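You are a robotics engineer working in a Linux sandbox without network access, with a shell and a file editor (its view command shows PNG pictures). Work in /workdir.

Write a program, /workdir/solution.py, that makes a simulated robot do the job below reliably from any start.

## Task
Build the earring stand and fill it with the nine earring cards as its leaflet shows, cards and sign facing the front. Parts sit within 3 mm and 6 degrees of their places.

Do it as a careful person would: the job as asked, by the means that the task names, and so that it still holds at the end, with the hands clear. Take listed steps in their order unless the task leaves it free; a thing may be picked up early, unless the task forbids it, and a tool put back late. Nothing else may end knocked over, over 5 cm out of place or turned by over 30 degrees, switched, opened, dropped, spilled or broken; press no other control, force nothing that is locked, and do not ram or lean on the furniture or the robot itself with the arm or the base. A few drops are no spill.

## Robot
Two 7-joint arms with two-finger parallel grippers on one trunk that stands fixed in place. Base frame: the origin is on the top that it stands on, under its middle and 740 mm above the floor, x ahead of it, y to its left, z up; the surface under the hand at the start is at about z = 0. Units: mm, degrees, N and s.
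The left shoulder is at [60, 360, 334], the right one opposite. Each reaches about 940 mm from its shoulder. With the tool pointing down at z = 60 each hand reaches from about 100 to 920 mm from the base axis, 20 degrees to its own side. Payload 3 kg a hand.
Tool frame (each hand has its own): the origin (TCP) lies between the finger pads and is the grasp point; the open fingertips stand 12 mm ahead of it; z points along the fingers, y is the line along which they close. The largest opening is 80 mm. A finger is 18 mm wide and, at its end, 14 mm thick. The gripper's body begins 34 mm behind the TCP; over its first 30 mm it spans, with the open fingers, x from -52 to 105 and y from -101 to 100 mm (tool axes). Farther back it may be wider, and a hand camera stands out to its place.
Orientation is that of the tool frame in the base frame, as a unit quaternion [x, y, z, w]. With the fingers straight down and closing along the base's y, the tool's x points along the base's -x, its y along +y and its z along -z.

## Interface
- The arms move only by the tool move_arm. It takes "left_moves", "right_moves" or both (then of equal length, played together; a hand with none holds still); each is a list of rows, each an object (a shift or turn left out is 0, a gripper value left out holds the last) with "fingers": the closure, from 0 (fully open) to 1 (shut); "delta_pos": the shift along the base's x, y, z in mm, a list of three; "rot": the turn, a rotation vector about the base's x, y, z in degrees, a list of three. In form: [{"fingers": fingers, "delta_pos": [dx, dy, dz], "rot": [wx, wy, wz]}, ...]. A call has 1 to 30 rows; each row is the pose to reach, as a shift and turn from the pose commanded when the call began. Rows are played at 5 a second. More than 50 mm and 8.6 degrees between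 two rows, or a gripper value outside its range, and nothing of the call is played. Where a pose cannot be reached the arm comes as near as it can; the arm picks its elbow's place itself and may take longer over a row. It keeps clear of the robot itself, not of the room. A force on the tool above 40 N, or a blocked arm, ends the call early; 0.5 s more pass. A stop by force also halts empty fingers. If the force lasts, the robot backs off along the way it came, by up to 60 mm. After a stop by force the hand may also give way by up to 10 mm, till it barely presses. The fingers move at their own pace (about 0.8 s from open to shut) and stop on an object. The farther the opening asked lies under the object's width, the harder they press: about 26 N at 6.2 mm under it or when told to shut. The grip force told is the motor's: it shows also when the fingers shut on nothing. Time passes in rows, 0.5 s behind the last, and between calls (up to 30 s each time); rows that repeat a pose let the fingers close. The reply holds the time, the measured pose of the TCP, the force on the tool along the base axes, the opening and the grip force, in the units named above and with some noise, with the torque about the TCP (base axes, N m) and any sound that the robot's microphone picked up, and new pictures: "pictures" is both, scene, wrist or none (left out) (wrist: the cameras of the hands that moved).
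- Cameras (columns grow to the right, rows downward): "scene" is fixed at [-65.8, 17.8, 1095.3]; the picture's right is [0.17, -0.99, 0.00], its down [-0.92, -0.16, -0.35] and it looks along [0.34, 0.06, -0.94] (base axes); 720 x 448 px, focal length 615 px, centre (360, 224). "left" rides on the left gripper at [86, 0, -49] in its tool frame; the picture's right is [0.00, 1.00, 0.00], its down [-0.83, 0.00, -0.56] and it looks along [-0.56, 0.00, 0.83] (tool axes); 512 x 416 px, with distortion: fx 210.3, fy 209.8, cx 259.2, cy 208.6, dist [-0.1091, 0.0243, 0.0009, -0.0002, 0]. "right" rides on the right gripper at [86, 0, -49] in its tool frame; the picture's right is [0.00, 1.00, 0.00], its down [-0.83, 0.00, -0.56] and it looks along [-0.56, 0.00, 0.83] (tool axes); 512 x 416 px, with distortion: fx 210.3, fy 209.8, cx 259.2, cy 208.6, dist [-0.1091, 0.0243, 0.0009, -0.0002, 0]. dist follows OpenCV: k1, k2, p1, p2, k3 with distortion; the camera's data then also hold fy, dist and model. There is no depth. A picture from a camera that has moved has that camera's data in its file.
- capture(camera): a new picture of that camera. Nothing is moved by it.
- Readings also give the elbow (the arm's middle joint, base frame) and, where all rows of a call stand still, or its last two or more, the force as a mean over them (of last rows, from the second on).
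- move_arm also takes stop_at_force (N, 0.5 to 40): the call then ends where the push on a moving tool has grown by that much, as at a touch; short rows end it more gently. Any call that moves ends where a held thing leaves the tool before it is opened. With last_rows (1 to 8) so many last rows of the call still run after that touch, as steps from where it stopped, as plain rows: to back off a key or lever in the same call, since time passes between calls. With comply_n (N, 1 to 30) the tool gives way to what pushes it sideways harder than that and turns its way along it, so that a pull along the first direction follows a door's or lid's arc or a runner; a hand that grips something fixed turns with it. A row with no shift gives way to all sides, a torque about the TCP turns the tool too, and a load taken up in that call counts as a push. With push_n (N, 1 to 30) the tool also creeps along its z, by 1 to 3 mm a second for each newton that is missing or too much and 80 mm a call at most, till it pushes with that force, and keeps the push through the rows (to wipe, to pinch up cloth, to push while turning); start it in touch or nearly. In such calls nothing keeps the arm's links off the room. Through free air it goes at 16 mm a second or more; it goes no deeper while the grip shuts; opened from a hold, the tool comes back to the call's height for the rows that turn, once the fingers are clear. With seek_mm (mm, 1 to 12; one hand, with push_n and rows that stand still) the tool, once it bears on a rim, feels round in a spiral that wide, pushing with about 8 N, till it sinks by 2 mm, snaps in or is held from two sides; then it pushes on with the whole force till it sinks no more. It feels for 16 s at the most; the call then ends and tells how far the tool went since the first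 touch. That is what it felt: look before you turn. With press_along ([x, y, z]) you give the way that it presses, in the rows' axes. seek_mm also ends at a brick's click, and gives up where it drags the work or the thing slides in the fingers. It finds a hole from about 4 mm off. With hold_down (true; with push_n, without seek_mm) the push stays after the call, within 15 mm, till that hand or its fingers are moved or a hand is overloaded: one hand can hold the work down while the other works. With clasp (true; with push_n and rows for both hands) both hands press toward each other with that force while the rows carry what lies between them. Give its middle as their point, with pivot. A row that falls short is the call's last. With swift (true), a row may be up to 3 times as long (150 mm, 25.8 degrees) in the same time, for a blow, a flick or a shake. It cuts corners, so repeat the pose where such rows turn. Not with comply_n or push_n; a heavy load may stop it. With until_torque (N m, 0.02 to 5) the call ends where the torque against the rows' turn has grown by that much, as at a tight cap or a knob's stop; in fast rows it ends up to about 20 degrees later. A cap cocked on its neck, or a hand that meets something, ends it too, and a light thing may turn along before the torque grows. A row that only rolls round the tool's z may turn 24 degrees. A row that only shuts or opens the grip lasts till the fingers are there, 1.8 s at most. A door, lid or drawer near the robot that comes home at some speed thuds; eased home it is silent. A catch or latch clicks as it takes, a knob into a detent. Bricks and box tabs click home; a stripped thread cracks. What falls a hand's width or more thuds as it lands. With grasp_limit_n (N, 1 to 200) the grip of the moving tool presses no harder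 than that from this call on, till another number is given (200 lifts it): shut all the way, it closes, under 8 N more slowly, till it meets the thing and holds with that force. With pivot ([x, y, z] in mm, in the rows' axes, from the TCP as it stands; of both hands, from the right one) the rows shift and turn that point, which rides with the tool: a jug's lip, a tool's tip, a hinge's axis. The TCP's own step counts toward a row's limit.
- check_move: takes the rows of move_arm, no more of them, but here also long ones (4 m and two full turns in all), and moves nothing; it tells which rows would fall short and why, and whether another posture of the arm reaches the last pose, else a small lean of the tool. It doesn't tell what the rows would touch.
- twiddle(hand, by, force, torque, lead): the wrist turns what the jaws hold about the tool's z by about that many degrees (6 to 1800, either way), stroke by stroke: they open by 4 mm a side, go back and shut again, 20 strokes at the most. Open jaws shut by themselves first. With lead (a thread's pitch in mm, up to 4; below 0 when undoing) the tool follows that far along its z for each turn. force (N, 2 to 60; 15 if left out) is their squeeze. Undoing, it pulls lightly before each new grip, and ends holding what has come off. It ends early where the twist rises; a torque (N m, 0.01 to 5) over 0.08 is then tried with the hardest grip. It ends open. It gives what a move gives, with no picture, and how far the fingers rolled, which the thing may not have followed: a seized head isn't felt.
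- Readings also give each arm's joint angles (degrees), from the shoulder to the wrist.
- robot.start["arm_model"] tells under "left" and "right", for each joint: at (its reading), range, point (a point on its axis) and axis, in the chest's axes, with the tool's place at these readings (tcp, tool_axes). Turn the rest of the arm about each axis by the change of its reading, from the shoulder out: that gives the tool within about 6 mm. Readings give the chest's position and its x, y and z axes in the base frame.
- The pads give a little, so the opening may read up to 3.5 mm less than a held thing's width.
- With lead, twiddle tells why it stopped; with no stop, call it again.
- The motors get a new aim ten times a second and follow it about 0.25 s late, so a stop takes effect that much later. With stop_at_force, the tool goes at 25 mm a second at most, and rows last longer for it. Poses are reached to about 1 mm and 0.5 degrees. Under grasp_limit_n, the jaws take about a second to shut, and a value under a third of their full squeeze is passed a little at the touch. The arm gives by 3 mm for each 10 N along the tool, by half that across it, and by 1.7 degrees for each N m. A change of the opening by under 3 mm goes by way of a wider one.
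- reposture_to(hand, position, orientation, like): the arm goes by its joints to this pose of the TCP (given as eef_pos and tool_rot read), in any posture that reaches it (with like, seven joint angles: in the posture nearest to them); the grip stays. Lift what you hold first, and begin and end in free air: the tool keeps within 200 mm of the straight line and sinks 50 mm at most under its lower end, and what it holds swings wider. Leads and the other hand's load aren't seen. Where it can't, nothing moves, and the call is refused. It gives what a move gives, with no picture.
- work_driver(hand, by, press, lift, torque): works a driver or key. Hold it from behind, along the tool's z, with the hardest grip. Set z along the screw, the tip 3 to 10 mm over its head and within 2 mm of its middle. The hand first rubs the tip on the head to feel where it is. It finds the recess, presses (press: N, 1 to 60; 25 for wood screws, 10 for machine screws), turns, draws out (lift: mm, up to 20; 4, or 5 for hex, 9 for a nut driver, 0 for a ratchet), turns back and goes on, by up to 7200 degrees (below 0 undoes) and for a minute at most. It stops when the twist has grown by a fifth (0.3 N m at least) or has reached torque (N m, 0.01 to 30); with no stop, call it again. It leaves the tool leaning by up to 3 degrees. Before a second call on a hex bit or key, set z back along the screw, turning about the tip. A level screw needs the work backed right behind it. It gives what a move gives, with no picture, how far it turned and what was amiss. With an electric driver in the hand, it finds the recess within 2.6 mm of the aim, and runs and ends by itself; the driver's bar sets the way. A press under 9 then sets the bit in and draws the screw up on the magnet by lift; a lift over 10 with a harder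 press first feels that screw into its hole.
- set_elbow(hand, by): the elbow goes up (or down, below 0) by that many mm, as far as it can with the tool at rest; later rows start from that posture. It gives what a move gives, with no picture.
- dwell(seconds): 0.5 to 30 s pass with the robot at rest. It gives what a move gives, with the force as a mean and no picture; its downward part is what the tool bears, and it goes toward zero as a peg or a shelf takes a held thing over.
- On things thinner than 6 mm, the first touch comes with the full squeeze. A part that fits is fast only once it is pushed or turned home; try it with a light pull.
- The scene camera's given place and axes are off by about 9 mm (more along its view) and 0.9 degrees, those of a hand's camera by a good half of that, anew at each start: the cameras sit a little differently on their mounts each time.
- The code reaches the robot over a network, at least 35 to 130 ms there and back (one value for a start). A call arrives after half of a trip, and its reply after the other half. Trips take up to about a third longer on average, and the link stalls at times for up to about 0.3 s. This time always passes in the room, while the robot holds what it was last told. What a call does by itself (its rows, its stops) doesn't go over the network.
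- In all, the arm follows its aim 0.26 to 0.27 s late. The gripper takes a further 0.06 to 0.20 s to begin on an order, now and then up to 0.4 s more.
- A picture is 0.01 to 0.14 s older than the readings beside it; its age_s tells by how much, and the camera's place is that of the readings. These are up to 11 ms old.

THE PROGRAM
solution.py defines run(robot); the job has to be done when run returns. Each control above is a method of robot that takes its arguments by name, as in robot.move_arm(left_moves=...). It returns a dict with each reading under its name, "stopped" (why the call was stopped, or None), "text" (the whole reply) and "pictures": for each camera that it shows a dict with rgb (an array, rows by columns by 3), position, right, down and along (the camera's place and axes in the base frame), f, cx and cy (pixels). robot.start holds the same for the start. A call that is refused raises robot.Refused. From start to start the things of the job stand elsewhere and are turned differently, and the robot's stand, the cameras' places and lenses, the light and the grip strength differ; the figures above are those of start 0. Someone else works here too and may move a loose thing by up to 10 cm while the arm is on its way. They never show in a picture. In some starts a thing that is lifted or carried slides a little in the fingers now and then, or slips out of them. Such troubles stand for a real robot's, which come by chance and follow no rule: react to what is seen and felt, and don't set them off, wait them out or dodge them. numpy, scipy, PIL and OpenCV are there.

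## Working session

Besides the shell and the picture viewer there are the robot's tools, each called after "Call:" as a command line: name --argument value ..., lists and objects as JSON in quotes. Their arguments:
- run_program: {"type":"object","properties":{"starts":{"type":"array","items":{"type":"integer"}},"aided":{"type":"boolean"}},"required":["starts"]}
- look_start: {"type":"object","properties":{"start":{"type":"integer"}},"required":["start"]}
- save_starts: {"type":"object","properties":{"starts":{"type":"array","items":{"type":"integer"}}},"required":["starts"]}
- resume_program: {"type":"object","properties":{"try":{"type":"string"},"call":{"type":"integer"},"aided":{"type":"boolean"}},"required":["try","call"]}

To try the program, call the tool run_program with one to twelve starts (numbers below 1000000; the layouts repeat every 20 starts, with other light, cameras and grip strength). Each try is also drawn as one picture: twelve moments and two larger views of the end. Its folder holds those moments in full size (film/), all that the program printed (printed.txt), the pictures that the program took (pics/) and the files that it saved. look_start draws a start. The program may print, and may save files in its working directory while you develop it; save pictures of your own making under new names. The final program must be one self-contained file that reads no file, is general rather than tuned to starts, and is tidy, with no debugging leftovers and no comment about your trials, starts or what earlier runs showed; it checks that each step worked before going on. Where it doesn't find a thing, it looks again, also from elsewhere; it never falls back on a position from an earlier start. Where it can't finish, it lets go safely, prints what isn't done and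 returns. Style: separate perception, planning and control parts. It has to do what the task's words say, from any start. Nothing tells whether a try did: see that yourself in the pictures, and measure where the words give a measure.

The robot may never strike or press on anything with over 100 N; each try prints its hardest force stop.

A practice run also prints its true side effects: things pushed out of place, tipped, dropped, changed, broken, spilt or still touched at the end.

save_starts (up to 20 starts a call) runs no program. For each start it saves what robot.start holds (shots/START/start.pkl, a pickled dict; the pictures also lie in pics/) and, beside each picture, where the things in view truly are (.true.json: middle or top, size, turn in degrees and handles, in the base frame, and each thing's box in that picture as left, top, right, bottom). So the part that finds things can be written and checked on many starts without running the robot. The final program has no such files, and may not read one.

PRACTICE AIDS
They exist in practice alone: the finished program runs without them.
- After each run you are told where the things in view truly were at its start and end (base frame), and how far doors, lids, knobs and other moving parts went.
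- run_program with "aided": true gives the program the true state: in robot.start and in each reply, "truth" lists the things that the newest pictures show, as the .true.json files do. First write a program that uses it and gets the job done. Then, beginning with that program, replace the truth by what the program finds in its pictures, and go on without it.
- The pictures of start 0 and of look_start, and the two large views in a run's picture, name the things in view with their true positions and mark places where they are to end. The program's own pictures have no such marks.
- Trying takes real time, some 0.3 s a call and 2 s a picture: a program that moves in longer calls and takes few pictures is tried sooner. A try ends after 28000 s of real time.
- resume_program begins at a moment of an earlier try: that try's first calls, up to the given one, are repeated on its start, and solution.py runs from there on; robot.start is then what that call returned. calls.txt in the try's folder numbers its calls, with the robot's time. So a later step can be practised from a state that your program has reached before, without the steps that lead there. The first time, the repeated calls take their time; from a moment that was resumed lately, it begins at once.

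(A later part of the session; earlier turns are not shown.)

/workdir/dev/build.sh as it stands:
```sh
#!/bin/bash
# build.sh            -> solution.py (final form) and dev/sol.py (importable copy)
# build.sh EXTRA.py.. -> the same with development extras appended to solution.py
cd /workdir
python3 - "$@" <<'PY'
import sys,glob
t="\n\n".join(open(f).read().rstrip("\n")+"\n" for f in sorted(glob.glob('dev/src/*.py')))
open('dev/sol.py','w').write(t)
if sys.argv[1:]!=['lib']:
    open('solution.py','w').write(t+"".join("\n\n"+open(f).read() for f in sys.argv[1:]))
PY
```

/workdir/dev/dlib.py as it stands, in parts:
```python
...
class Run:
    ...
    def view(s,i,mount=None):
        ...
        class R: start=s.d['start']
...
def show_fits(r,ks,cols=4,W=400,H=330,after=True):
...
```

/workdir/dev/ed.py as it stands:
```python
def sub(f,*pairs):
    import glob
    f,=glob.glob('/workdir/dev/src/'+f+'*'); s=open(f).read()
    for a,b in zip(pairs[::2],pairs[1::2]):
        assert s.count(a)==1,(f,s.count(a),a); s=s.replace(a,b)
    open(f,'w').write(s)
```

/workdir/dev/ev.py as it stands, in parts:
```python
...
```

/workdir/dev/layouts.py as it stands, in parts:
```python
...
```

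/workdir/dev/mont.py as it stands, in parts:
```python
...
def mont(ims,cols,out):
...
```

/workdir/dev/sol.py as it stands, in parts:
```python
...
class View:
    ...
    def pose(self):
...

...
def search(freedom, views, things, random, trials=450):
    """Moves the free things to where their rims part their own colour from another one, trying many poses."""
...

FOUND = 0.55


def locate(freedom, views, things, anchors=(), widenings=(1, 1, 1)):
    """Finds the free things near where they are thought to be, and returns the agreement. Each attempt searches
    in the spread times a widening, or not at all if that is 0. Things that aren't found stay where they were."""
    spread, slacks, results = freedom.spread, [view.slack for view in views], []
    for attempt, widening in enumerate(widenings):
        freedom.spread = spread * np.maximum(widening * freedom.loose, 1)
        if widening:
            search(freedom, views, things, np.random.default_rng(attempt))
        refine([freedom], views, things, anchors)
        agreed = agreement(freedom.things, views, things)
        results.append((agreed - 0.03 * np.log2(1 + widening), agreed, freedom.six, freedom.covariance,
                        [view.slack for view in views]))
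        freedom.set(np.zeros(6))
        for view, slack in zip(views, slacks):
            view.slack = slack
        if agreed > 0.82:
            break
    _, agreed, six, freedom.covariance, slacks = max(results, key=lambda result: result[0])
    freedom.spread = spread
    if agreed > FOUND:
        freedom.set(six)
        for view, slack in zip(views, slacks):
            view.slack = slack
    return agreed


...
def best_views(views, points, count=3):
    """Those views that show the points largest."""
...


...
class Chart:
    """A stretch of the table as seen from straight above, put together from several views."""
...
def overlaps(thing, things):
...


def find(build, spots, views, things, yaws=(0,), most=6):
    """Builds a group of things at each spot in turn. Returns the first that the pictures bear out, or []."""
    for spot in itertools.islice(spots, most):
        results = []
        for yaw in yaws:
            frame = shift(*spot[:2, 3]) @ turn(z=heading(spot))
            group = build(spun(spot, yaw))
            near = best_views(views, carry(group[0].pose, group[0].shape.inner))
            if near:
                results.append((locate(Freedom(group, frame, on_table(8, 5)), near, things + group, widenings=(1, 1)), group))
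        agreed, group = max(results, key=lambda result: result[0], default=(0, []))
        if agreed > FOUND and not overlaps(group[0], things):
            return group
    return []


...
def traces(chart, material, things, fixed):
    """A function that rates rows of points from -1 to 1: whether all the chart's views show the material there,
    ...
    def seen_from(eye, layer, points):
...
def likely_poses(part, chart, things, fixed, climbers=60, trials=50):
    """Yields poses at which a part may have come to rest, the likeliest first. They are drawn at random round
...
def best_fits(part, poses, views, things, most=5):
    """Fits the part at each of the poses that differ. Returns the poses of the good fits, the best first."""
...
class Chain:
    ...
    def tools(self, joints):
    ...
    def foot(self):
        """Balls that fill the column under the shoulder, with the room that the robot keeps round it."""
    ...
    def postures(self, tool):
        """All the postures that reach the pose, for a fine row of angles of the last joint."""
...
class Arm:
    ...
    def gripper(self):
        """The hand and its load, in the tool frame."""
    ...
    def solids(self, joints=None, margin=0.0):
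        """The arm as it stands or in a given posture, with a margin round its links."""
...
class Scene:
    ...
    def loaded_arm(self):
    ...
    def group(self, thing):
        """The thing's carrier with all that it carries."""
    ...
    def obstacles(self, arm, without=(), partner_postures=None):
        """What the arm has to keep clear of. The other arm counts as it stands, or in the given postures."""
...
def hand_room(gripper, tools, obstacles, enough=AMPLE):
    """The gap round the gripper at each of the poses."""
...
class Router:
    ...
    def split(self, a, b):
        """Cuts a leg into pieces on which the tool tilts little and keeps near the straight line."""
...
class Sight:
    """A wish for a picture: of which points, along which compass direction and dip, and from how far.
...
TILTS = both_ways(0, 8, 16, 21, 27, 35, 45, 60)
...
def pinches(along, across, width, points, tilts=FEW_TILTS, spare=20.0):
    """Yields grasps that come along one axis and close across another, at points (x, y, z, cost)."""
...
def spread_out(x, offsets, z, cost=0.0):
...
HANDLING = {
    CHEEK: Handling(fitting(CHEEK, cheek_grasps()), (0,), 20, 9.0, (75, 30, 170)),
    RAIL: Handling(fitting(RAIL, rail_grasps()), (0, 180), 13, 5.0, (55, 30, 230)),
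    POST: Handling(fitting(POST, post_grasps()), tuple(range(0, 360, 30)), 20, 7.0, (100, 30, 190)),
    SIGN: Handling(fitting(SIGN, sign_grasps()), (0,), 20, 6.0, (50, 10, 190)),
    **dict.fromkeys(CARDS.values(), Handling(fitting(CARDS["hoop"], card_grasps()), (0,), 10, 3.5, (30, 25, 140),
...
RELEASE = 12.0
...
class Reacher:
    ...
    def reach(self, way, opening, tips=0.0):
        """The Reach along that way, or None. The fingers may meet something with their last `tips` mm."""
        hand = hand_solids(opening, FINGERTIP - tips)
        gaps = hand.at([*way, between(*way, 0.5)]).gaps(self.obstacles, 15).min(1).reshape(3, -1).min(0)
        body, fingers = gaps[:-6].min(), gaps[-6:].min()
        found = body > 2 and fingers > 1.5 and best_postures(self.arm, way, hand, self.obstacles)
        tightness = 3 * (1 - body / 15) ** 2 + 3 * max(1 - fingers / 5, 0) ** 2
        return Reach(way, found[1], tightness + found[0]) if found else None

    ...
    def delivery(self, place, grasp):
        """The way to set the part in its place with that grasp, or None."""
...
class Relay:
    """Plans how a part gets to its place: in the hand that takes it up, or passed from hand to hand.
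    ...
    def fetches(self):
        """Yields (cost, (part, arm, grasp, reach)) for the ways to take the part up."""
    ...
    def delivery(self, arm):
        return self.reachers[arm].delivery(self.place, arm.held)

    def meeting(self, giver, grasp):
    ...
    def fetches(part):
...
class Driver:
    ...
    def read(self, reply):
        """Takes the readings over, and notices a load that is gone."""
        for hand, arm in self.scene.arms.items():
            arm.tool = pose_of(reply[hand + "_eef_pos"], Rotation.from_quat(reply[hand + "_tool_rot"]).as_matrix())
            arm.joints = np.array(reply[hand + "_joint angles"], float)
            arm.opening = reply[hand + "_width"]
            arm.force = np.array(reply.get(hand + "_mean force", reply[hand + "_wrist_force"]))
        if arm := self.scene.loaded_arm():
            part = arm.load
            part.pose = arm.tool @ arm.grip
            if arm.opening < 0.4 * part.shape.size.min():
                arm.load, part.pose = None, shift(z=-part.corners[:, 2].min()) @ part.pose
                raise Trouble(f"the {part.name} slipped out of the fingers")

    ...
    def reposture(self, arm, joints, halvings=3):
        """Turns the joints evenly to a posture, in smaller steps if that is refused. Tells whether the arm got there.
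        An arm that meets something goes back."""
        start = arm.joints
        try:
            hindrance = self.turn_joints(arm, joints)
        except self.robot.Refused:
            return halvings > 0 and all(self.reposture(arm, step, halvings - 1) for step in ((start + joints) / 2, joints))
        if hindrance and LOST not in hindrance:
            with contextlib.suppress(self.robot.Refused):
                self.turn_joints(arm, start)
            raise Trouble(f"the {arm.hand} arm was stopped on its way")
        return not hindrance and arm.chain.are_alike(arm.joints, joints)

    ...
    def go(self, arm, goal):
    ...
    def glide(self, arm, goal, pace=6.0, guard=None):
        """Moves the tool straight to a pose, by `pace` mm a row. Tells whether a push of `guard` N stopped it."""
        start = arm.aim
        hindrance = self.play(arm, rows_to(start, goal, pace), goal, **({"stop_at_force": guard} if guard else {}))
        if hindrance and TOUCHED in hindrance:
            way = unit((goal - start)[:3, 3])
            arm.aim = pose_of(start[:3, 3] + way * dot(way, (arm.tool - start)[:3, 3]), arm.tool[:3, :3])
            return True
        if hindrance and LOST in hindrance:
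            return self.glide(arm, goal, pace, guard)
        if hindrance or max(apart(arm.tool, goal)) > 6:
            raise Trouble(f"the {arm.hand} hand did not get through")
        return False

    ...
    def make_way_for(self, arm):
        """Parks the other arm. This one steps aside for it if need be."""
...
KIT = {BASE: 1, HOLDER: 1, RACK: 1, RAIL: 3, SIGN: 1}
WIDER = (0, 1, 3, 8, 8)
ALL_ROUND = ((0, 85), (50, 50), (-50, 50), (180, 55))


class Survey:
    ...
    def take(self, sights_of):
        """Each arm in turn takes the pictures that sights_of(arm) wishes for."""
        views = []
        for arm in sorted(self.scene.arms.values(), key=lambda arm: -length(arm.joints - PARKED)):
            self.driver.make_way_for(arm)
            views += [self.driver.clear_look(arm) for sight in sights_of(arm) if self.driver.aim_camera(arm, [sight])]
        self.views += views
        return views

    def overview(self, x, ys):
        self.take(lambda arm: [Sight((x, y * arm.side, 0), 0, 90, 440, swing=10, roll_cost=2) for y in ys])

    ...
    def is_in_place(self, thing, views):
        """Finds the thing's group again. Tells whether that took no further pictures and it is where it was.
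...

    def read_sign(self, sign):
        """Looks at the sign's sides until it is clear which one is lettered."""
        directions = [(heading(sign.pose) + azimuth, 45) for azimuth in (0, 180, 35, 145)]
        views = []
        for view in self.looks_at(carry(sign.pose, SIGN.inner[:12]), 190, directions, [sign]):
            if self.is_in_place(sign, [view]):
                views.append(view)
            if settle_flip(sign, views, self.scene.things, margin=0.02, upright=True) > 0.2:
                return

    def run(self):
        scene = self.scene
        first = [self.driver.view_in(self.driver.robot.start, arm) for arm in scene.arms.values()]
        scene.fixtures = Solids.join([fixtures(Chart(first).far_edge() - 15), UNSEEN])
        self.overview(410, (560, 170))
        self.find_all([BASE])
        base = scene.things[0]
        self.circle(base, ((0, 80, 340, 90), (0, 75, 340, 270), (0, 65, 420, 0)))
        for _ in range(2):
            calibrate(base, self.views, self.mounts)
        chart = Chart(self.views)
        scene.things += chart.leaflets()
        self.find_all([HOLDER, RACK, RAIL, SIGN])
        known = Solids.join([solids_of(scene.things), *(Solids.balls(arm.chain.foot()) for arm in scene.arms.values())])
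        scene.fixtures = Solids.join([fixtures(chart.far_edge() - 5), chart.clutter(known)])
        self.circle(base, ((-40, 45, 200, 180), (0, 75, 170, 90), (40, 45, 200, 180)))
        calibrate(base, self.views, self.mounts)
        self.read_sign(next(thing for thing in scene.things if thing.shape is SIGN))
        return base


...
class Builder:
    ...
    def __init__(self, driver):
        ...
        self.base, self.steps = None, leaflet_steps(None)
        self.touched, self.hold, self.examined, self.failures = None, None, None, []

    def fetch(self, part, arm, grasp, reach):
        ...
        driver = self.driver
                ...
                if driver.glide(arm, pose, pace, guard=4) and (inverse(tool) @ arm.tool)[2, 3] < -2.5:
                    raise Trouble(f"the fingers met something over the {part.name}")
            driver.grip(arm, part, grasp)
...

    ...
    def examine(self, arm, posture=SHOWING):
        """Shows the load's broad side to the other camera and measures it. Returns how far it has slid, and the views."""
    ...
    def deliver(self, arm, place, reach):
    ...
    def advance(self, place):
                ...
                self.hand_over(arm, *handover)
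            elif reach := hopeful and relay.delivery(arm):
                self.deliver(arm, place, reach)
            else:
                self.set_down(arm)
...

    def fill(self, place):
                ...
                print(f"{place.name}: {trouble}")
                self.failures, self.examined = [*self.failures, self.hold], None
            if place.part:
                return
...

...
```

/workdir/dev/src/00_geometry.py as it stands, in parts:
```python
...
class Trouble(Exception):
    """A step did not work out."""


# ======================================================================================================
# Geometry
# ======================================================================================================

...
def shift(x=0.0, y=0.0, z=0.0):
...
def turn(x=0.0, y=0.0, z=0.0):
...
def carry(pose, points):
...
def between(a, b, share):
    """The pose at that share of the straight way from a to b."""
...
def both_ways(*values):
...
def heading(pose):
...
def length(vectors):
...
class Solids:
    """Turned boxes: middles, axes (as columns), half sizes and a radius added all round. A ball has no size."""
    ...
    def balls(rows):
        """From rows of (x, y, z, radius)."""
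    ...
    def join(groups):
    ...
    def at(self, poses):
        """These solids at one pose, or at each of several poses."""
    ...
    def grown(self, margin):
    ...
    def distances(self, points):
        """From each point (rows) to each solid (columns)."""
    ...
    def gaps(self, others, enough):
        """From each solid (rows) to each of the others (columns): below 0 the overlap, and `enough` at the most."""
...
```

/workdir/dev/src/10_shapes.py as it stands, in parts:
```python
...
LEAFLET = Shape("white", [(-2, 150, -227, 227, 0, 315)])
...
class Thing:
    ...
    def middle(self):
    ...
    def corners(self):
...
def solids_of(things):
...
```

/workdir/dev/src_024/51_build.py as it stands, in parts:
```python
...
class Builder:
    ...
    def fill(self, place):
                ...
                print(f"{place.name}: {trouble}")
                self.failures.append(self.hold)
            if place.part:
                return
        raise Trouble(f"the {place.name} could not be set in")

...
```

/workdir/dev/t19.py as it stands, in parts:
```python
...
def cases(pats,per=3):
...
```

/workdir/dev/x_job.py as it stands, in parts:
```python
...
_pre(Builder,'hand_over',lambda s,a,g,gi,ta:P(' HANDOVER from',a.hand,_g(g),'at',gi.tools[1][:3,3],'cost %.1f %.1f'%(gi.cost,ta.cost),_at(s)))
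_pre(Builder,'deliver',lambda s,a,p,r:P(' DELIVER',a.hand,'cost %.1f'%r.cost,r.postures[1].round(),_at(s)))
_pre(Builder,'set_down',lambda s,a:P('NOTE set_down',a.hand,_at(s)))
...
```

```bash
cd /workdir && dev/py - <<'E'
from t19 import *
ims=[]
for r,snap,mid,vs in cases(['029*','030_start47','030_start56']):
    if (r.startno,snap) not in ((52,52),(47,7),(56,51)): continue
    sc,_,_=r.snap(snap); V=[r.view(i) for i in vs]; part=min(sc.things,key=lambda t:length(t.middle-mid)); others=[t for t in sc.things if t is not part]
    chart=Chart(V,part.middle[:2]-288,part.middle[:2]+288); R=traces(chart,part.shape.material,others,sc.fixtures); sh=part.shape
    skin=sh.edges.point - sh.edges.normals.sum(1) * np.minimum(sh.size / 2, 2.5)
    P=list(likely_poses(part,chart,others,sc.fixtures)); 
    print(r.startno,[(carry(p,sh.middle).round().tolist(),round(float(R(carry(p,skin)[None]).mean()),2)) for p in P[:40:5]])
    F=best_fits(part,[part.pose],V,sc.things)
    if F: print('  true',carry(F[0],sh.middle),R(carry(F[0],skin)[None]).mean())
    layers=[c.cell_contents for c in R.__closure__ if isinstance(c.cell_contents,list)][0]
    ims+=[cv2.resize(cv2.cvtColor(np.uint8((l[::-1,::-1,0]+1)*127),cv2.COLOR_GRAY2BGR),None,fx=1.6,fy=1.6) for _,l in layers]
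mont(ims,4,'/workdir/view/a.png')
E
```

```text
52 [([327.0, 531.0, 48.0], 0.1), ([345.0, 526.0, 64.0], 0.06), ([323.0, 535.0, 52.0], 0.08), ([354.0, 533.0, 78.0], 0.05), ([320.0, 525.0, 48.0], 0.06), ([333.0, 531.0, 48.0], 0.05), ([356.0, 524.0, 83.0], 0.03), ([334.0, 526.0, 33.0], 0.05)]
  true [249.71 637.44  38.18] 0.20628367
47 [([338.0, -109.0, 2.0], 0.3), ([334.0, -99.0, 14.0], 0.27), ([331.0, -113.0, 19.0], 0.32), ([361.0, -107.0, 17.0], 0.44), ([358.0, -101.0, 39.0], 0.3), ([356.0, -104.0, 14.0], 0.37), ([373.0, -102.0, 16.0], 0.41), ([330.0, -123.0, 38.0], 0.24)]
56 [([469.0, 635.0, 12.0], 0.59), ([481.0, 631.0, 15.0], 0.6), ([439.0, 630.0, 16.0], 0.6), ([528.0, 648.0, 5.0], 0.48), ([457.0, 632.0, 15.0], 0.56), ([444.0, 632.0, 15.0], 0.56), ([496.0, 638.0, 12.0], 0.57), ([524.0, 646.0, 5.0], 0.46)]
  true [306.44 376.    36.33] 0.31954578
```

View /workdir/view/a.png

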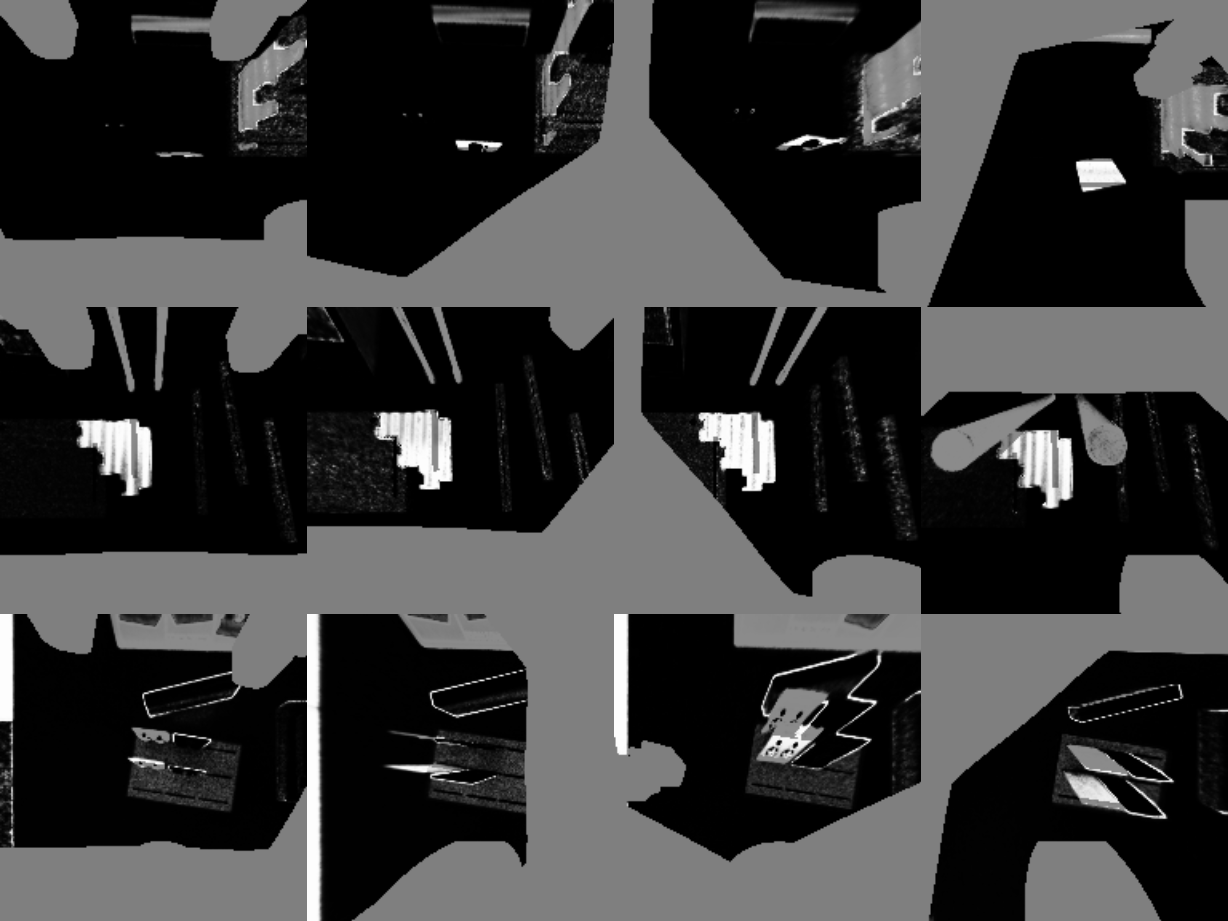

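```bash
cd /workdir && dev/py - <<'E'
from ed import sub
sub('22','''rates rows of points from -1 to 1: whether all the chart's views show the material there,
    rather than what lies behind. A view in which a point is hidden has no say."""''','''rates rows of points: how well all the chart's views show the material there, rather than
    what lies behind, and how near the chart's middle they are. A view in which a point is hidden has no say."""''',
"(likenesses[material] * (2 - 0.9 * usual) - 1)","(likenesses[material] * (1 - 0.75 * usual) - 0.2)",
'''    return lambda points: np.mean([seen_from(eye, layer, points) for eye, layer in layers], axis=0)
''','''    def rating(points):
        astray = length(points - cells.mean(0)) / length(cells[0] - cells.mean(0))
        return np.mean([seen_from(eye, layer, points) for eye, layer in layers], axis=0) - 0.6 * astray ** 2

    return rating
''',"random.choice(skin, 36), shape.inner[:12]","random.choice(skin, 30), shape.inner[:18]")
E
dev/build.sh lib; dev/py dev/t19.py '027*' '029*' '030_start47' '030_start5*' | cut -c2-3,10- | paste - -
```

```text
2742 4 cheek t 1.4 fits 2 agree 0.93 off 1	2746 9 rail t 1.1 fits 1 agree 0.93 off 1
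2746 13 rail t 1.5 fits 2 agree 0.92 off 1	2746 18 rail t 1.1 fits 1 agree 0.94 off 1
2749 23 rail t 1.1 fits 1 agree 0.93 off 0	2751 34 hoop card t 2.7 fits 9 agree 0.64 off 127
2752 22 rail t 1.1 fits 1 agree 0.93 off 1	2752 51 daisy card t 1.3 fits 2 agree 0.94 off 2
2752 64 daisy card t 1.4 fits 2 agree 0.90 off 1	2752 66 daisy card t 1.3 fits 2 agree 0.90 off 1
2952 52 drop card t 1.5 fits 2 agree 0.88 off 2	2952 54 drop card t 1.3 fits 2 agree 0.88 off 2
2952 56 drop card t 1.4 fits 2 agree 0.90 off 2	2952 77 drop card t 1.3 fits 2 agree 0.91 off 2
3047 7 cheek t 1.4 fits 2 agree 0.92 off 1	3047 9 cheek t 1.4 fits 2 agree 0.96 off 1
3047 11 cheek t 1.4 fits 2 agree 0.96 off 1	3050 61 sign t 1.4 fits 2 agree 0.93 off 0
3050 63 sign t 1.3 fits 2 agree 0.88 off 0	3050 65 sign t 1.3 fits 2 agree 0.91 off 0
3056 41 hoop card t 2.2 fits 6 agree 0.70 off 226	3056 51 daisy card t 1.2 fits 2 agree 0.87 off 1
3056 60 drop card t 2.4 fits 7 agree 0.83 off 2	3056 79 drop card t 3.2 fits 9 agree 0.78 off 4
3058 6 cheek t 1.5 fits 2 agree 0.92 off 0	3058 49 drop card t 1.2 fits 2 agree 0.86 off 2
3058 58 drop card t 1.4 fits 2 agree 0.88 off 2	3058 72 post t 1.3 fits 2 agree 0.90 off 1
3059 7 cheek t 1.3 fits 2 agree 0.92 off 0	3059 61 post t 1.1 fits 1 agree 0.90 off 1
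```

```bash
cd /workdir && dev/py - <<'E'
from ed import sub
sub('00','''    """A step did not work out."""
''','''    """A step did not work out."""


class Knock(Trouble):
    """A hand or its load met something where nothing should be."""
''')
sub('22','''        if agreed > FOUND and not overlaps(group[0], things):''','''        if agreed > CERTAIN or agreed > FOUND and not overlaps(group[0], things):''')
sub('21','FOUND = 0.55\n','FOUND, CERTAIN = 0.55, 0.82\n','agreed > 0.82:','agreed > CERTAIN:')
sub('40','raise Trouble(f"the {arm.hand} arm was stopped','raise Knock(f"the {arm.hand} arm was stopped',
'raise Trouble(f"the {arm.hand} hand did not get through")','raise Knock(f"the {arm.hand} hand did not get through")')
sub('50','''        self.take(lambda arm: [Sight((x, y''','''        return self.take(lambda arm: [Sight((x, y''',
'''    def read_sign(self, sign):''','''    def look_over(self, without):
        """Finds all the loose things of the kit again but one."""
        views = self.overview(*OVERVIEW)
        for thing in self.scene.things:
            if not thing.carrier and thing is not without and thing.shape is not LEAFLET:
                self.is_in_place(thing, best_views(views, thing.corners))

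    def read_sign(self, sign):''','self.overview(410, (560, 170))','self.overview(*OVERVIEW)',
'WIDER = (0, 1, 3, 8, 8)\n','WIDER = (0, 1, 3, 8, 8)\nOVERVIEW = 410, (560, 170)\n')
sub('34','''hand.at([*way, between(*way, 0.5)]).gaps(self.obstacles, 15).min(1).reshape(3, -1).min(0)''',
'''hand.at([*way, between(*way[-2:], 0.5)]).gaps(self.obstacles, 15).min(1).reshape(len(way) + 1, -1).min(0)''',
'''        return self.reachers[arm].delivery(self.place, arm.held)
''','''        """The way to set the load in its place, from a little higher up if there is room; or None."""
        reacher = self.reachers[arm]
        reach = reacher.delivery(self.place, arm.held)
        longer = reach and reacher.reach([shift(z=30) @ reach.tools[0], *reach.tools], arm.grasp.width + RELEASE)
        return longer if longer and longer.cost < reach.cost + 1 else reach
''')
sub('51','raise Trouble(f"the fingers met something over','raise Knock(f"the fingers met something over',
'''        driver.make_way_for(arm)
        driver.go(arm, reach.postures[0])
        watched''','''        driver.make_way_for(arm)
        driver.go(arm, reach.postures[0])
        driver.glide(arm, reach.tools[-2], 5, HANDLING[part.shape].push)
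        watched''',
'''        if arm := self.scene.loaded_arm():
            self.hold = arm.load, arm, arm.grasp
            relay''','''        if self.knocked:
            self.knocked = False
            self.survey.look_over(self.touched)
        elif arm := self.scene.loaded_arm():
            self.hold = arm.load, arm, arm.grasp
            relay''',
'''            elif reach := hopeful and relay.delivery(arm):
                self.deliver(arm, place, reach)
''','''            elif hopeful and relay.failed and self.examined != self.hold:
                self.examine(arm)
            elif reach := hopeful and relay.delivery(arm):
                self.deliver(arm, place, reach)
''','''                self.failures, self.examined = [*self.failures, self.hold], None
''','''                self.failures.append(self.hold)
                self.examined, self.knocked = None, isinstance(trouble, Knock)
''','''        self.touched, self.hold, self.examined, self.failures = None, None, None, []
''','''        self.touched = self.hold = self.examined = None
        self.failures, self.knocked = [], False
''')
E
echo "_pre(Survey,'look_over',lambda s,*a:P('NOTE look_over',_at(s)))" >> dev/x_job.py; sed -i "s/P(' DELIVER',a.hand,/P(' DELIVER',a.hand,len(r.tools),/" dev/x_job.py
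dev/build.sh lib; cat > dev/t20.py <<'E'
# how often can a part that fell flat near its origin be fetched?
from dlib import *
import re,collections
rng=np.random.default_rng(int(sys.argv[2]) if len(sys.argv)>2 else 0); res=collections.defaultdict(list); kinds=sys.argv[1].split(',')
for d in ['27_41','27_42','27_45','27_46','27_49','27_51','29_53','27_54','27_55','30_56','30_59','30_50']:
    r=Run(d); F=[l for l in open(r.dir+'/dbg.txt') if l.startswith(' FETCH')]
    for kind in kinds:
      for rep in range(2):
        l=rng.choice([l for l in F if kind in l.split('[')[0]]); sc,_,place=r.snap(int(l.split()[-1])); foot=np.array(re.search(r'\[(.*?)\]',l).group(1).split(),float)
        part=min(sc.things,key=lambda t:length(t.pose[:3,3]-foot)); p0=part.pose; m0=part.middle; part.carrier=None
        O=Solids.join([solids_of(t for t in sc.things if t is not part)]+[Solids.balls(a.chain.foot()).grown(-20) for a in sc.arms.values()]); sh=part.shape
        for k in range(3000):
            att=turn(x=rng.choice([90,-90])) if kind=='cheek' else turn(y=rng.choice([90,-90]+[0,180]*(kind=='rail')))
            R=turn(z=heading(p0)+rng.normal(0,20 if kind in('rail','sign') else 90))@att@shift(*-sh.middle); h=-carry(R,sh.corners)[:,2].min(); floor=rng.choice([0,17,26])
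            xy=m0[:2]+rng.normal(0,25 if kind in('rail','sign') else 70,2); part.pose=shift(*xy,floor+h)@R
            if sh.core.at(part.pose).gaps(O,5).min(initial=5)>-.1 and not overlaps(part,sc.things) and (floor==0 or O.distances([[*xy,floor-1]]).min()<=0): break
        t=time.time(); o=next(Relay(sc,part,place).fetches(),None); res[kind].append((bool(o),time.time()-t))
        if not o: print(d,place.name,part.middle.round(),'x',part.pose[:3,0].round(1),'z',part.pose[:3,2].round(1),'gap %.0f'%sh.solids.at(part.pose).gaps(O,50).min(),'col %.0f'%min(length((part.middle-a.chain.shoulder)[:2]) for a in sc.arms.values()),'%.0fs'%(time.time()-t),flush=True)
for k,v in res.items(): print(k,np.mean(v,0))
E
(timeout 550 dev/py dev/t20.py card,sign > /tmp/a.txt &  timeout 550 dev/py dev/t20.py cheek,post,rail > /tmp/b.txt; wait); cat /tmp/a.txt /tmp/b.txt
```

```text
27_41 right card on the top rail [353. -39.  27.] x [ 0. -0. -1.] z [ 0.4 -0.9  0. ] gap -0 col 435 4s
27_42 left card on the top rail [357. 590.   1.] x [0. 0. 1.] z [-0.8 -0.5  0. ] gap 6 col 375 1s
27_42 left card on the bottom rail [132. 660.   1.] x [-0. -0.  1.] z [0.7 0.7 0. ] gap -0 col 308 2s
27_45 right card on the top rail [142. 134.   1.] x [0. 0. 1.] z [-0.9 -0.5  0. ] gap 0 col 241 1s
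27_45 middle card on the top rail [138. 214.   1.] x [0. 0. 1.] z [-1. -0.  0.] gap 7 col 166 1s
27_46 right card on the middle rail [227. 495.   1.] x [ 0. -0. -1.] z [ 1.  -0.1  0. ] gap 50 col 215 2s
27_46 sign [442. 251.  11.] x [ 0. -0. -1.] z [ 1.  -0.2  0. ] gap 2 col 397 2s
27_46 sign [464. 188.  11.] x [ 0. -0. -1.] z [ 1. -0.  0.] gap 0 col 439 1s
27_49 right card on the middle rail [195. 283.  18.] x [ 0.  0. -1.] z [1.  0.1 0. ] gap 0 col 155 1s
27_51 left card on the bottom rail [209. 468.   1.] x [-0.  0.  1.] z [ 0.3 -0.9  0. ] gap 11 col 184 1s
27_51 sign [394. 343.  11.] x [ 0. -0. -1.] z [ 1.  -0.2  0. ] gap 18 col 334 1s
27_51 sign [420. 344.  11.] x [ 0. -0. -1.] z [ 1.  -0.2  0. ] gap 6 col 361 1s
29_53 middle card on the middle rail [274. 122.  18.] x [ 0. -0.  1.] z [-0.9  0.5  0. ] gap -4 col 320 1s
29_53 sign [470. 213.  11.] x [ 0. -0.  1.] z [-1.   0.1  0. ] gap 25 col 436 1s
27_55 right card on the top rail [310. 593.  18.] x [ 0. -0.  1.] z [-0.3  1.   0. ] gap -4 col 342 1s
30_56 right card on the top rail [284. 256.  18.] x [ 0. -0.  1.] z [-1.   0.2  0. ] gap -4 col 247 1s
30_56 sign [466. 334.  11.] x [-0.  0. -1.] z [-1.   0.2  0. ] gap 27 col 407 1s
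30_59 left card on the middle rail [190. 333.   1.] x [ 0.  0. -1.] z [0.3 1.  0. ] gap 11 col 133 1s
30_50 right card on the top rail [376. 240.  18.] x [ 0. -0. -1.] z [ 0.7 -0.7  0. ] gap -0 col 338 1s
30_50 left card on the middle rail [177. 314.   1.] x [0. 0. 1.] z [-0.8 -0.7  0. ] gap 6 col 126 1s
30_50 sign [494. 206.  11.] x [ 0. -0.  1.] z [-1.   0.2  0. ] gap 5 col 460 1s
card [0.42 1.2 ]
sign [0.71 1.41]
27_45 top rail [ 365. -328.    9.] x [ 0. -0. -1.] z [ 0. -1.  0.] gap 6 col 307 2s
27_46 left cheek [ 412. -292.    3.] x [ 1.  -0.3  0. ] z [0.3 1.  0. ] gap 6 col 359 1s
27_51 left post [ 261. -115.   32.] x [ 0. -0.  1.] z [-0.9  0.4  0. ] gap -0 col 317 3s
29_53 left cheek [ 203. -275.   29.] x [ 0. -1.  0.] z [-1. -0.  0.] gap -0 col 166 1s
27_54 left cheek [126.  22.   3.] x [ 0.9 -0.3  0. ] z [-0.3 -0.9  0. ] gap 29 col 344 1s
27_55 left cheek [87. 27.  3.] x [1.  0.1 0. ] z [ 0.1 -1.   0. ] gap 2 col 334 1s
27_55 right cheek [121. -16.   3.] x [ 0.3 -1.   0. ] z [-1.  -0.3  0. ] gap 31 col 350 1s
30_56 left cheek [ 267. -125.   29.] x [ 0.6 -0.8  0. ] z [0.8 0.6 0. ] gap -0 col 314 1s
30_56 left post [ 468. -133.    6.] x [-0.  0.  1.] z [ 0. -1.  0.] gap 23 col 467 2s
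cheek [0.75 0.95]
post [0.92 1.6 ]
rail [0.96 0.89]
```

```bash
cd /workdir && dev/py - <<'E'
from ed import sub
sub('32','''def sign_grasps():
    yield from pinches(-Z, X, 22, spread_out(0, (0, 20, 40), 27), TILTS, 18)
    for grasp, rock in itertools.product(pinches(-Z, X, 22, spread_out(0, (0, 20, 40), 27), [0], 18), both_ways(7, 14, 20)):
        yield replace(grasp, rock=rock, opening=grasp.opening + abs(rock), cost=grasp.cost + abs(rock) / 5)
''','''def rocking(grasps):
    for grasp, rock in itertools.product(grasps, both_ways(7, 14, 20)):
        yield replace(grasp, rock=rock, opening=grasp.opening + abs(rock), cost=grasp.cost + abs(rock) / 5)


def sign_grasps():
    yield from pinches(-Z, X, 22, spread_out(0, (0, 20, 40), 27), TILTS, 18)
    yield from rocking(pinches(-Z, X, 22, spread_out(0, (0, 20, 40), 27), [0], 18))
''','''        yield from pinches(-side * X, Z, 36, spread_out(5 * side, (0, 40), 18))
''','''        points = spread_out(5 * side, (0, 40, 70), 18) + spread_out(16 * side, (0, 40), 18, 2)
        yield from pinches(-side * X, Z, 36, points, spare=12)
        yield from rocking(pinches(-side * X, Z, 36, points, [0], 12))
''')
sub('34','grasp.rock and self.part.pose[2, 3] > 3','grasp.rock and self.part.corners[:, 2].min() > 3')
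E
dev/build.sh dev/x_debug.py dev/x_job.py; timeout 500 dev/py dev/t20.py sign
```

```text
27_46 sign [435. 276.  11.] x [0. 0. 1.] z [-1.  -0.1  0. ] gap 5 col 384 3s
27_46 sign [449. 205.  11.] x [0. 0. 1.] z [-1.  -0.1  0. ] gap 7 col 418 2s
27_51 sign [413. 309.  11.] x [ 0. -0.  1.] z [-0.9  0.3  0. ] gap 3 col 357 1s
27_55 sign [451. 534.  11.] x [-0.  0.  1.] z [ 1.  -0.1  0. ] gap 17 col 428 1s
30_50 sign [497. 279.  11.] x [0. 0. 1.] z [-1.  -0.1  0. ] gap 7 col 444 1s
sign [0.79 1.41]
```

Call:
run_program --starts '[48,52]' --aided true

```text
start 48: the program ran to its end; ended at 1877 s after 1164 calls; force stops 0; side effects: none; picture: runs/031_start48/film.png
truly, at the start (base frame, mm): stepped cheek middle [281.0, -202.0, 66.0], turned -91.0 degrees; sign post middle [381.0, -203.0, 112.0], turned -91.0 degrees; stepped cheek middle [281.0, -246.0, 66.0], turned -91.0 degrees; sign post middle [381.0, -247.0, 112.0], turned -91.0 degrees; slotted rail middle [350.0, -298.0, 10.0], turned -3.0 degrees; slotted rail middle [236.0, -352.0, 10.0], turned 3.0 degrees; slotted rail middle [392.0, -427.0, 10.0], turned -18.0 degrees; earring sign middle [442.0, 261.0, 18.0], turned -87.0 degrees; pink drop earring card middle [275.0, 216.0, 38.0], turned -81.0 degrees; daisy earring card middle [266.0, 274.0, 38.0], turned -81.0 degrees; pink drop earring card middle [320.0, 223.0, 38.0], turned -81.0 degrees; daisy earring card middle [310.0, 281.0, 38.0], turned -81.0 degrees; yellow hoop earring card middle [285.0, 157.0, 38.0], turned -81.0 degrees; daisy earring card middle [355.0, 288.0, 38.0], turned -81.0 degrees; yellow hoop earring card middle [329.0, 165.0, 38.0], turned -81.0 degrees; pink drop earring card middle [364.0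, 230.0, 38.0], turned -81.0 degrees
truly, at the end (base frame, mm): stepped cheek middle [322.0, -117.0, 66.0], turned -90.0 degrees; sign post middle [400.0, 40.0, 112.0], turned -90.0 degrees; stepped cheek middle [322.0, 77.0, 66.0], turned -90.0 degrees; sign post middle [400.0, -80.0, 112.0], turned -90.0 degrees; slotted rail middle [368.0, -19.0, 123.0], turned 90.0 degrees; slotted rail middle [274.0, -20.0, 55.0], turned 90.0 degrees; slotted rail middle [321.0, -20.0, 89.0], turned 90.0 degrees; earring sign middle [400.0, -20.0, 216.0], turned -90.0 degrees; pink drop earring card middle [270.0, -79.0, 87.0], turned -90.0 degrees; daisy earring card middle [317.0, 39.0, 121.0], turned -90.0 degrees; pink drop earring card middle [364.0, -20.0, 155.0], turned -90.0 degrees; daisy earring card middle [317.0, -79.0, 121.0], turned -90.0 degrees; yellow hoop earring card middle [364.0, 40.0, 155.0], turned -90.0 degrees; daisy earring card middle [270.0, -20.0, 87.0], turned -90.0 degrees; yellow hoop earring card middle [317.0, -21.0, 121.0], turned -90.0 degrees; pink drop earring card middle [270.0, 38.0, 87.0], turned -90.0 degrees
bottom rail: the rail can't be made out in the fingers
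bottom rail: the rail can't be made out in the fingers
bottom rail: the rail can't be made out in the fingers
bottom rail: the rail can't be made out in the fingers
The stand is built and filled.

start 52: the program ran to its end; ended at 2280 s after 1459 calls; force stops 0; side effects: none; picture: runs/031_start52/film.png
truly, at the start (base frame, mm): stepped cheek middle [218.0, 262.0, 66.0], turned -86.0 degrees; sign post middle [317.0, 268.0, 112.0], turned -86.0 degrees; stepped cheek middle [220.0, 218.0, 66.0], turned -86.0 degrees; sign post middle [320.0, 224.0, 112.0], turned -86.0 degrees; slotted rail middle [349.0, 148.0, 10.0], turned -9.0 degrees; slotted rail middle [304.0, -17.0, 10.0], turned -3.0 degrees; slotted rail middle [309.0, 68.0, 10.0], turned 7.0 degrees; earring sign middle [463.0, 634.0, 18.0], turned -92.0 degrees; pink drop earring card middle [205.0, 677.0, 38.0], turned -91.0 degrees; daisy earring card middle [206.0, 736.0, 38.0], turned -91.0 degrees; pink drop earring card middle [250.0, 677.0, 38.0], turned -91.0 degrees; daisy earring card middle [251.0, 736.0, 38.0], turned -91.0 degrees; yellow hoop earring card middle [205.0, 618.0, 38.0], turned -91.0 degrees; daisy earring card middle [296.0, 735.0, 38.0], turned -91.0 degrees; yellow hoop earring card middle [250.0, 618.0, 38.0], turned -91.0 degrees; pink drop earring card middle [295.0, 676.0, 38.0], turned -91.0 degrees
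truly, at the end (base frame, mm): stepped cheek middle [321.0, 333.0, 66.0], turned -90.0 degrees; sign post middle [400.0, 490.0, 112.0], turned -59.0 degrees; stepped cheek middle [321.0, 527.0, 66.0], turned -90.0 degrees; sign post middle [400.0, 370.0, 112.0], turned -60.0 degrees; slotted rail middle [321.0, 430.0, 89.0], turned -90.0 degrees; slotted rail middle [368.0, 430.0, 123.0], turned 90.0 degrees; slotted rail middle [274.0, 430.0, 55.0], turned -90.0 degrees; earring sign middle [400.0, 431.0, 216.0], turned -90.0 degrees; pink drop earring card middle [269.0, 371.0, 87.0], turned -90.0 degrees; daisy earring card middle [316.0, 488.0, 121.0], turned -90.0 degrees; pink drop earring card middle [269.0, 488.0, 87.0], turned -90.0 degrees; daisy earring card middle [317.0, 371.0, 121.0], turned -90.0 degrees; yellow hoop earring card middle [317.0, 429.0, 121.0], turned -90.0 degrees; daisy earring card middle [269.0, 430.0, 87.0], turned -90.0 degrees; yellow hoop earring card middle [364.0, 370.0, 155.0], turned -90.0 degrees; pink drop earring card middle [364.0, 430.0, 155.0], turned -90.0 degrees
The stand is built and filled.
```

```bash
cd /workdir; dev/py dev/ev.py 031 | cut -c1-150; n=$(grep -n "== bottom rail" runs/031_start48/dbg.txt | head -1 | cut -d: -f1); sed -n "$((n)),$((n+34))p" runs/031_start48/dbg.txt | cut -c1-170
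```

```text
=== 48 refused 6 noroute 6 noview 0 relower 1 feel 1 cpu 198 s, 144 views, 1164 calls, t 1877
  [bottom rail] NOTE examine left call 183 t 305 snap 10 
  [bottom rail] TROUBLE in examine the rail can't be made out in the fingers snap 14 x4
  [bottom rail] NOTE set_down right call 271 t 430 snap 21 
  [bottom rail] NOTE find_fallen rail [535.36 -199.94 38.04] call 279 t 452 snap 22 
  [bottom rail] NOTE flipped rail [44, 45, 46, 47] [-0.18 -0.05 -0.73 0.18] 
  [bottom rail] NOTE found rail [533.3 -200.5 9.2] x [-0. 0.01 -1. ] z [-0. 1. 0.01] call 316 t 509 snap 23 
  [bottom rail] NOTE truly [534.0, -200.0, 9.0] 0.0 90 off 1 
  [bottom rail] NOTE examine right call 384 t 602 snap 26 
=== 52 refused 5 noroute 1 noview 4 relower 2 feel 4 cpu 164 s, 169 views, 1459 calls, t 2280
  [middle rail] NOTE examine right call 355 t 548 snap 15 
  [middle middle rail] NOTE examine left call 678 t 1092 snap 41 
== bottom rail call 148 t 236 snap 7
 FETCH rail [236.1 -352.62 0. ] left grasp [0. 0. 17.5] [0. 0. -1.] w18 r0 cost 1.8 [41. 76. 55. 72. -63. 63. -75.] call 148 t 236 snap 8
 fit59 rail [27] [-0.8 1.01 0. -0. -0. -0.07] agree 0.89 doubt 0.79
 glide 161 l togo [0.4 0.69 -0.1 ] off [-0.4 -0.69 0.1 ] [0.11 0. 0.12] F [-0.4, 0.4, 0.4] w 31.8
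 glide 162 l togo [0.8 0.49 0.3 ] off [-0.8 -0.49 -0.3 ] [0.11 0. 0.12] F [0.5, 0.3, 0.0] w 31.8
 grip 17.4 F [0.5, -0.4, 0.3] [-0.01, -0.06, 0.01]
 DELIVER left 3 cost 0.4 [59. 10. 1. 149. -1. 21. -29.] call 164 t 276 snap 9
 glide 171 l togo [-0.3 -0.37 0.2 ] off [0.3 0.37 -0.2 ] [-0.16 -0. 0.26] F [0.3, 0.5, 1.5] w 17.4
 fit60 base [28, 29] [-0.17 0.3 0. 0. -0. -0.01] agree 0.75 doubt 0.61
 fit61 cheek [28, 29] [-0.15 0.16 -0.44 0.03 -0.01 -0.09] agree 0.69 doubt 1.19
 fit62 cheek [28, 29] [-0.03 0.05 -0.72 0.56 -0.07 0.02] agree 0.79 doubt 1.01
 fit63 rail [28, 29] [-1.21 -0.16 0.52 0.05 14.95 0.13] agree 0.87 doubt 0.49
 flips rail [28, 29] [0.04 -0.04 -0.01 -0.02]
NOTE examine left call 183 t 305 snap 10
 NOROUTE [75. -4. 72. 162. -43. 84. 67.] [0.0, -45.0, 0.0, 95.0, 0.0, 110.0, -30.0] snap 11
 fit64 rail [30, 31] [0. -0.06 0.15 0.14 0.16 -0.13] agree 0.90 doubt 0.57
 flips rail [30, 31] [0.03 -0.12 0.01 -0.07]
 HANDOVER from left grasp [8. -30. 9.5] [-0.94 0.34 0. ] w19 r0 at [430.19 12.38 402.63] cost 0.9 0.6 call 205 t 346 snap 12
 fit65 rail [32, 33] [-0.05 0.04 0.01 0.06 -0. 0. ] agree 0.90 doubt 0.57
 flips rail [32, 33] [0.03 -0.06 0.02 -0.16]
 fit66 rail [33, 34, 35] [-0.19 0.02 0.24 -0.06 0.04 0.01] agree 0.90 doubt 0.46
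 flips rail [33, 34, 35] [0.03 -0.07 0.01 -0.13]
 glide 230 r togo [0.89 0.26 -0.4 ] off [-0.89 -0.26 0.4 ] [0.08 -0.15 -0.06] F [-0.7, -0.6, 0.7] w 32.7
 glide 231 r togo [0.43 -0.04 -0.66] off [-0.43 0.04 0.66] [0.08 -0.15 -0.06] F [-0.5, -0.3, 0.4] w 32.7
 grip 18.5 F [0.5, -0.7, 0.7] [-0.04, -0.1, -0.16]
 HANDOVER from right grasp [0. 0. 17.5] [0. -0.28 -0.96] w18 r0 at [410.13 -12.39 397.53] cost 0.3 0.9 call 234 t 388 snap 13
 fit67 rail [36, 37] [0. 0. 0. 0. 0. 0.] agree 0.50 doubt 0.56
TROUBLE in examine the rail can't be made out in the fingers snap 14
 HANDOVER from right grasp [0. 0. 17.5] [0. -0.28 -0.96] w18 r0 at [410.13 -12.39 397.53] cost 0.3 0.8 call 244 t 400 snap 15
 fit68 rail [38, 39] [0. 0. 0. 0. 0. 0.] agree 0.51 doubt 0.56
TROUBLE in examine the rail can't be made out in the fingers snap 16
 HANDOVER from right grasp [0. 0. 17.5] [0. -0.28 -0.96] w18 r0 at [410.13 -12.39 397.53] cost 0.3 0.8 call 253 t 410 snap 17
 fit69 rail [40, 41] [0. 0. 0. 0. 0. 0.] agree 0.51 doubt 0.56
TROUBLE in examine the rail can't be made out in the fingers snap 18
 HANDOVER from right grasp [0. 0. 17.5] [0. -0.28 -0.96] w18 r0 at [410.13 -12.39 397.53] cost 0.4 0.8 call 262 t 420 snap 19
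```

```bash
cd /workdir && dev/py - <<'E'
from dlib import *
r=Run('31_48')
sc,_,_=r.snap(9); a=sc.arms['left']; O=sc.obstacles(a)
for c in r.d['calls'][163:171]:
    if c['k']=='reposture_to':
        q=np.linspace(c['before']['left'],c['after']['left'],6); print(c['n'],np.round(c['kw']['position']),hand_room(a.gripper(),a.chain.tools(q),O).round())
show_fits(r,[63,66,67],4,400,300)
E
grep -A3 "NOTE examine" runs/031_start52/dbg.txt | cut -c1-150;  grep -B9 "NOTE examine" runs/031_start52/dbg.txt | grep -v flips | cut -c1-150; grep -B4 "NOTE examine right" runs/031_start48/dbg.txt | cut -c1-150
```

```text
165 [ 342. -361.  194.] [-45. -17.  11.  30.  22.  27.]
166 [ 257. -294.  218.] [27. 19. 15. 19. 28. 28.]
167 [ 270. -233.  250.] [28. 30. 30. 30. 30. 30.]
168 [ 300. -152.  290.] [30. 30. 30. 30. 30. 30.]
169 [295. -95. 197.] [30. 30. 30. 30. 30. 30.]
170 [275. -21. 126.] [30. 30. 30. 30. 24. 21.]
NOTE examine right call 355 t 548 snap 15
 fit71 rail [43, 44] [-0. -0.01 0.04 -0.23 -0.21 0.01] agree 0.96 doubt 0.62
 flips rail [43, 44] [0.72 -0.1 0. -0.13]
 DELIVER right 3 cost 2.6 [60. 58. 17. 63. -13. 48. -195.] call 368 t 570 snap 16
--
NOTE examine left call 678 t 1092 snap 41
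 fit118 hoop card [84, 85] [-0.28 0.05 0.05 -0.29 -0.3 -0.11] agree 0.93 doubt 0.69
 flips hoop card [84, 85] [0. 0. -0.35 -0.29]
 HANDOVER from left grasp [0. 0. 2.] [0. 0. 1.] w1.5 r0 at [507.57 32.13 225.79] cost 1.6 1.7 call 694 t 1117 snap 42
 grip 17.8 F [0.1, -0.2, -0.2] [-0.03, -0.03, 0.0]
 DELIVER right 3 cost 2.4 [60. 63. 20. 54. -18. 58. -193.] call 338 t 522 snap 14
REFUSED 343 reposture_to it found no way there; nothing moved right [61.2, 22.6, -43.5, 43.2, 26.3, 97.3, -20.5] [60.6, 35.3, -21.8, 46.8, 11.5, 85.1,
 glide 347 r togo [0.09 0.5 -0.4 ] off [-0.09 -0.5 0.4 ] [-0.05 0.02 -0.23] F [-0.9, -0.2, -0.7] w 17.5
 fit67 base [41, 42] [-0.26 0.25 0. 0. -0. 0.05] agree 0.85 doubt 0.54
 fit68 cheek [41, 42] [0.34 0.04 0.17 0.12 -0.31 0.04] agree 0.85 doubt 0.72
 fit69 cheek [41, 42] [0.06 -0.08 -0.48 0.03 0.49 0.08] agree 0.87 doubt 1.70
 fit70 rail [41, 42] [0.12 -0.05 3.14 -0.08 -4.6 -0.04] agree 0.93 doubt 0.51
NOTE examine right call 355 t 548 snap 15
--
 glide 669 l togo [-0.3 0.7 0.13] off [0.3 -0.7 -0.13] [0.24 0.23 -0.07] F [-0.2, 0.0, 1.6] w 1.4
 glide 670 l TOUCH togo [-0.96 1.3 -4.56] off [0.18 -0.8 -0.12] [-0. -0. -0.] F [-0.2, 0.2, 0.7] w 1.4
 meanF l [-0.22 -0.08 2.91]
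 FEEL [-0. -0. 0.]
 LOWER False h 3.4
 fit115 base [82, 83] [0.11 -0.23 0. -0. 0. -0. ] agree 0.88 doubt 0.56
 fit116 rail [82, 83] [0.4 -0.03 0.02 0.01 0.06 0.01] agree 0.75 doubt 1.25
 fit117 hoop card [82, 83] [0.44 -0.06 -0.06 0.06 0.16 -0.02] agree 0.72 doubt 1.03
NOTE examine left call 678 t 1092 snap 41
 flips rail [53, 54, 55] [0.64 -0.49 -0.27 0.01]
 glide 380 r togo [-1.06 -0.43 -0.04] off [1.06 0.43 0.04] [-0.15 -0.24 0.05] F [0.6, 0.0, 0.8] w 31.5
 glide 381 r togo [-0.58 -0.56 0.79] off [0.58 0.56 -0.79] [-0.15 -0.24 0.05] F [0.3, -0.8, -0.5] w 31.5
 grip 17.5 F [-0.9, 0.9, 0.6] [-0.03, 0.04, -0.03]
NOTE examine right call 384 t 602 snap 26
```

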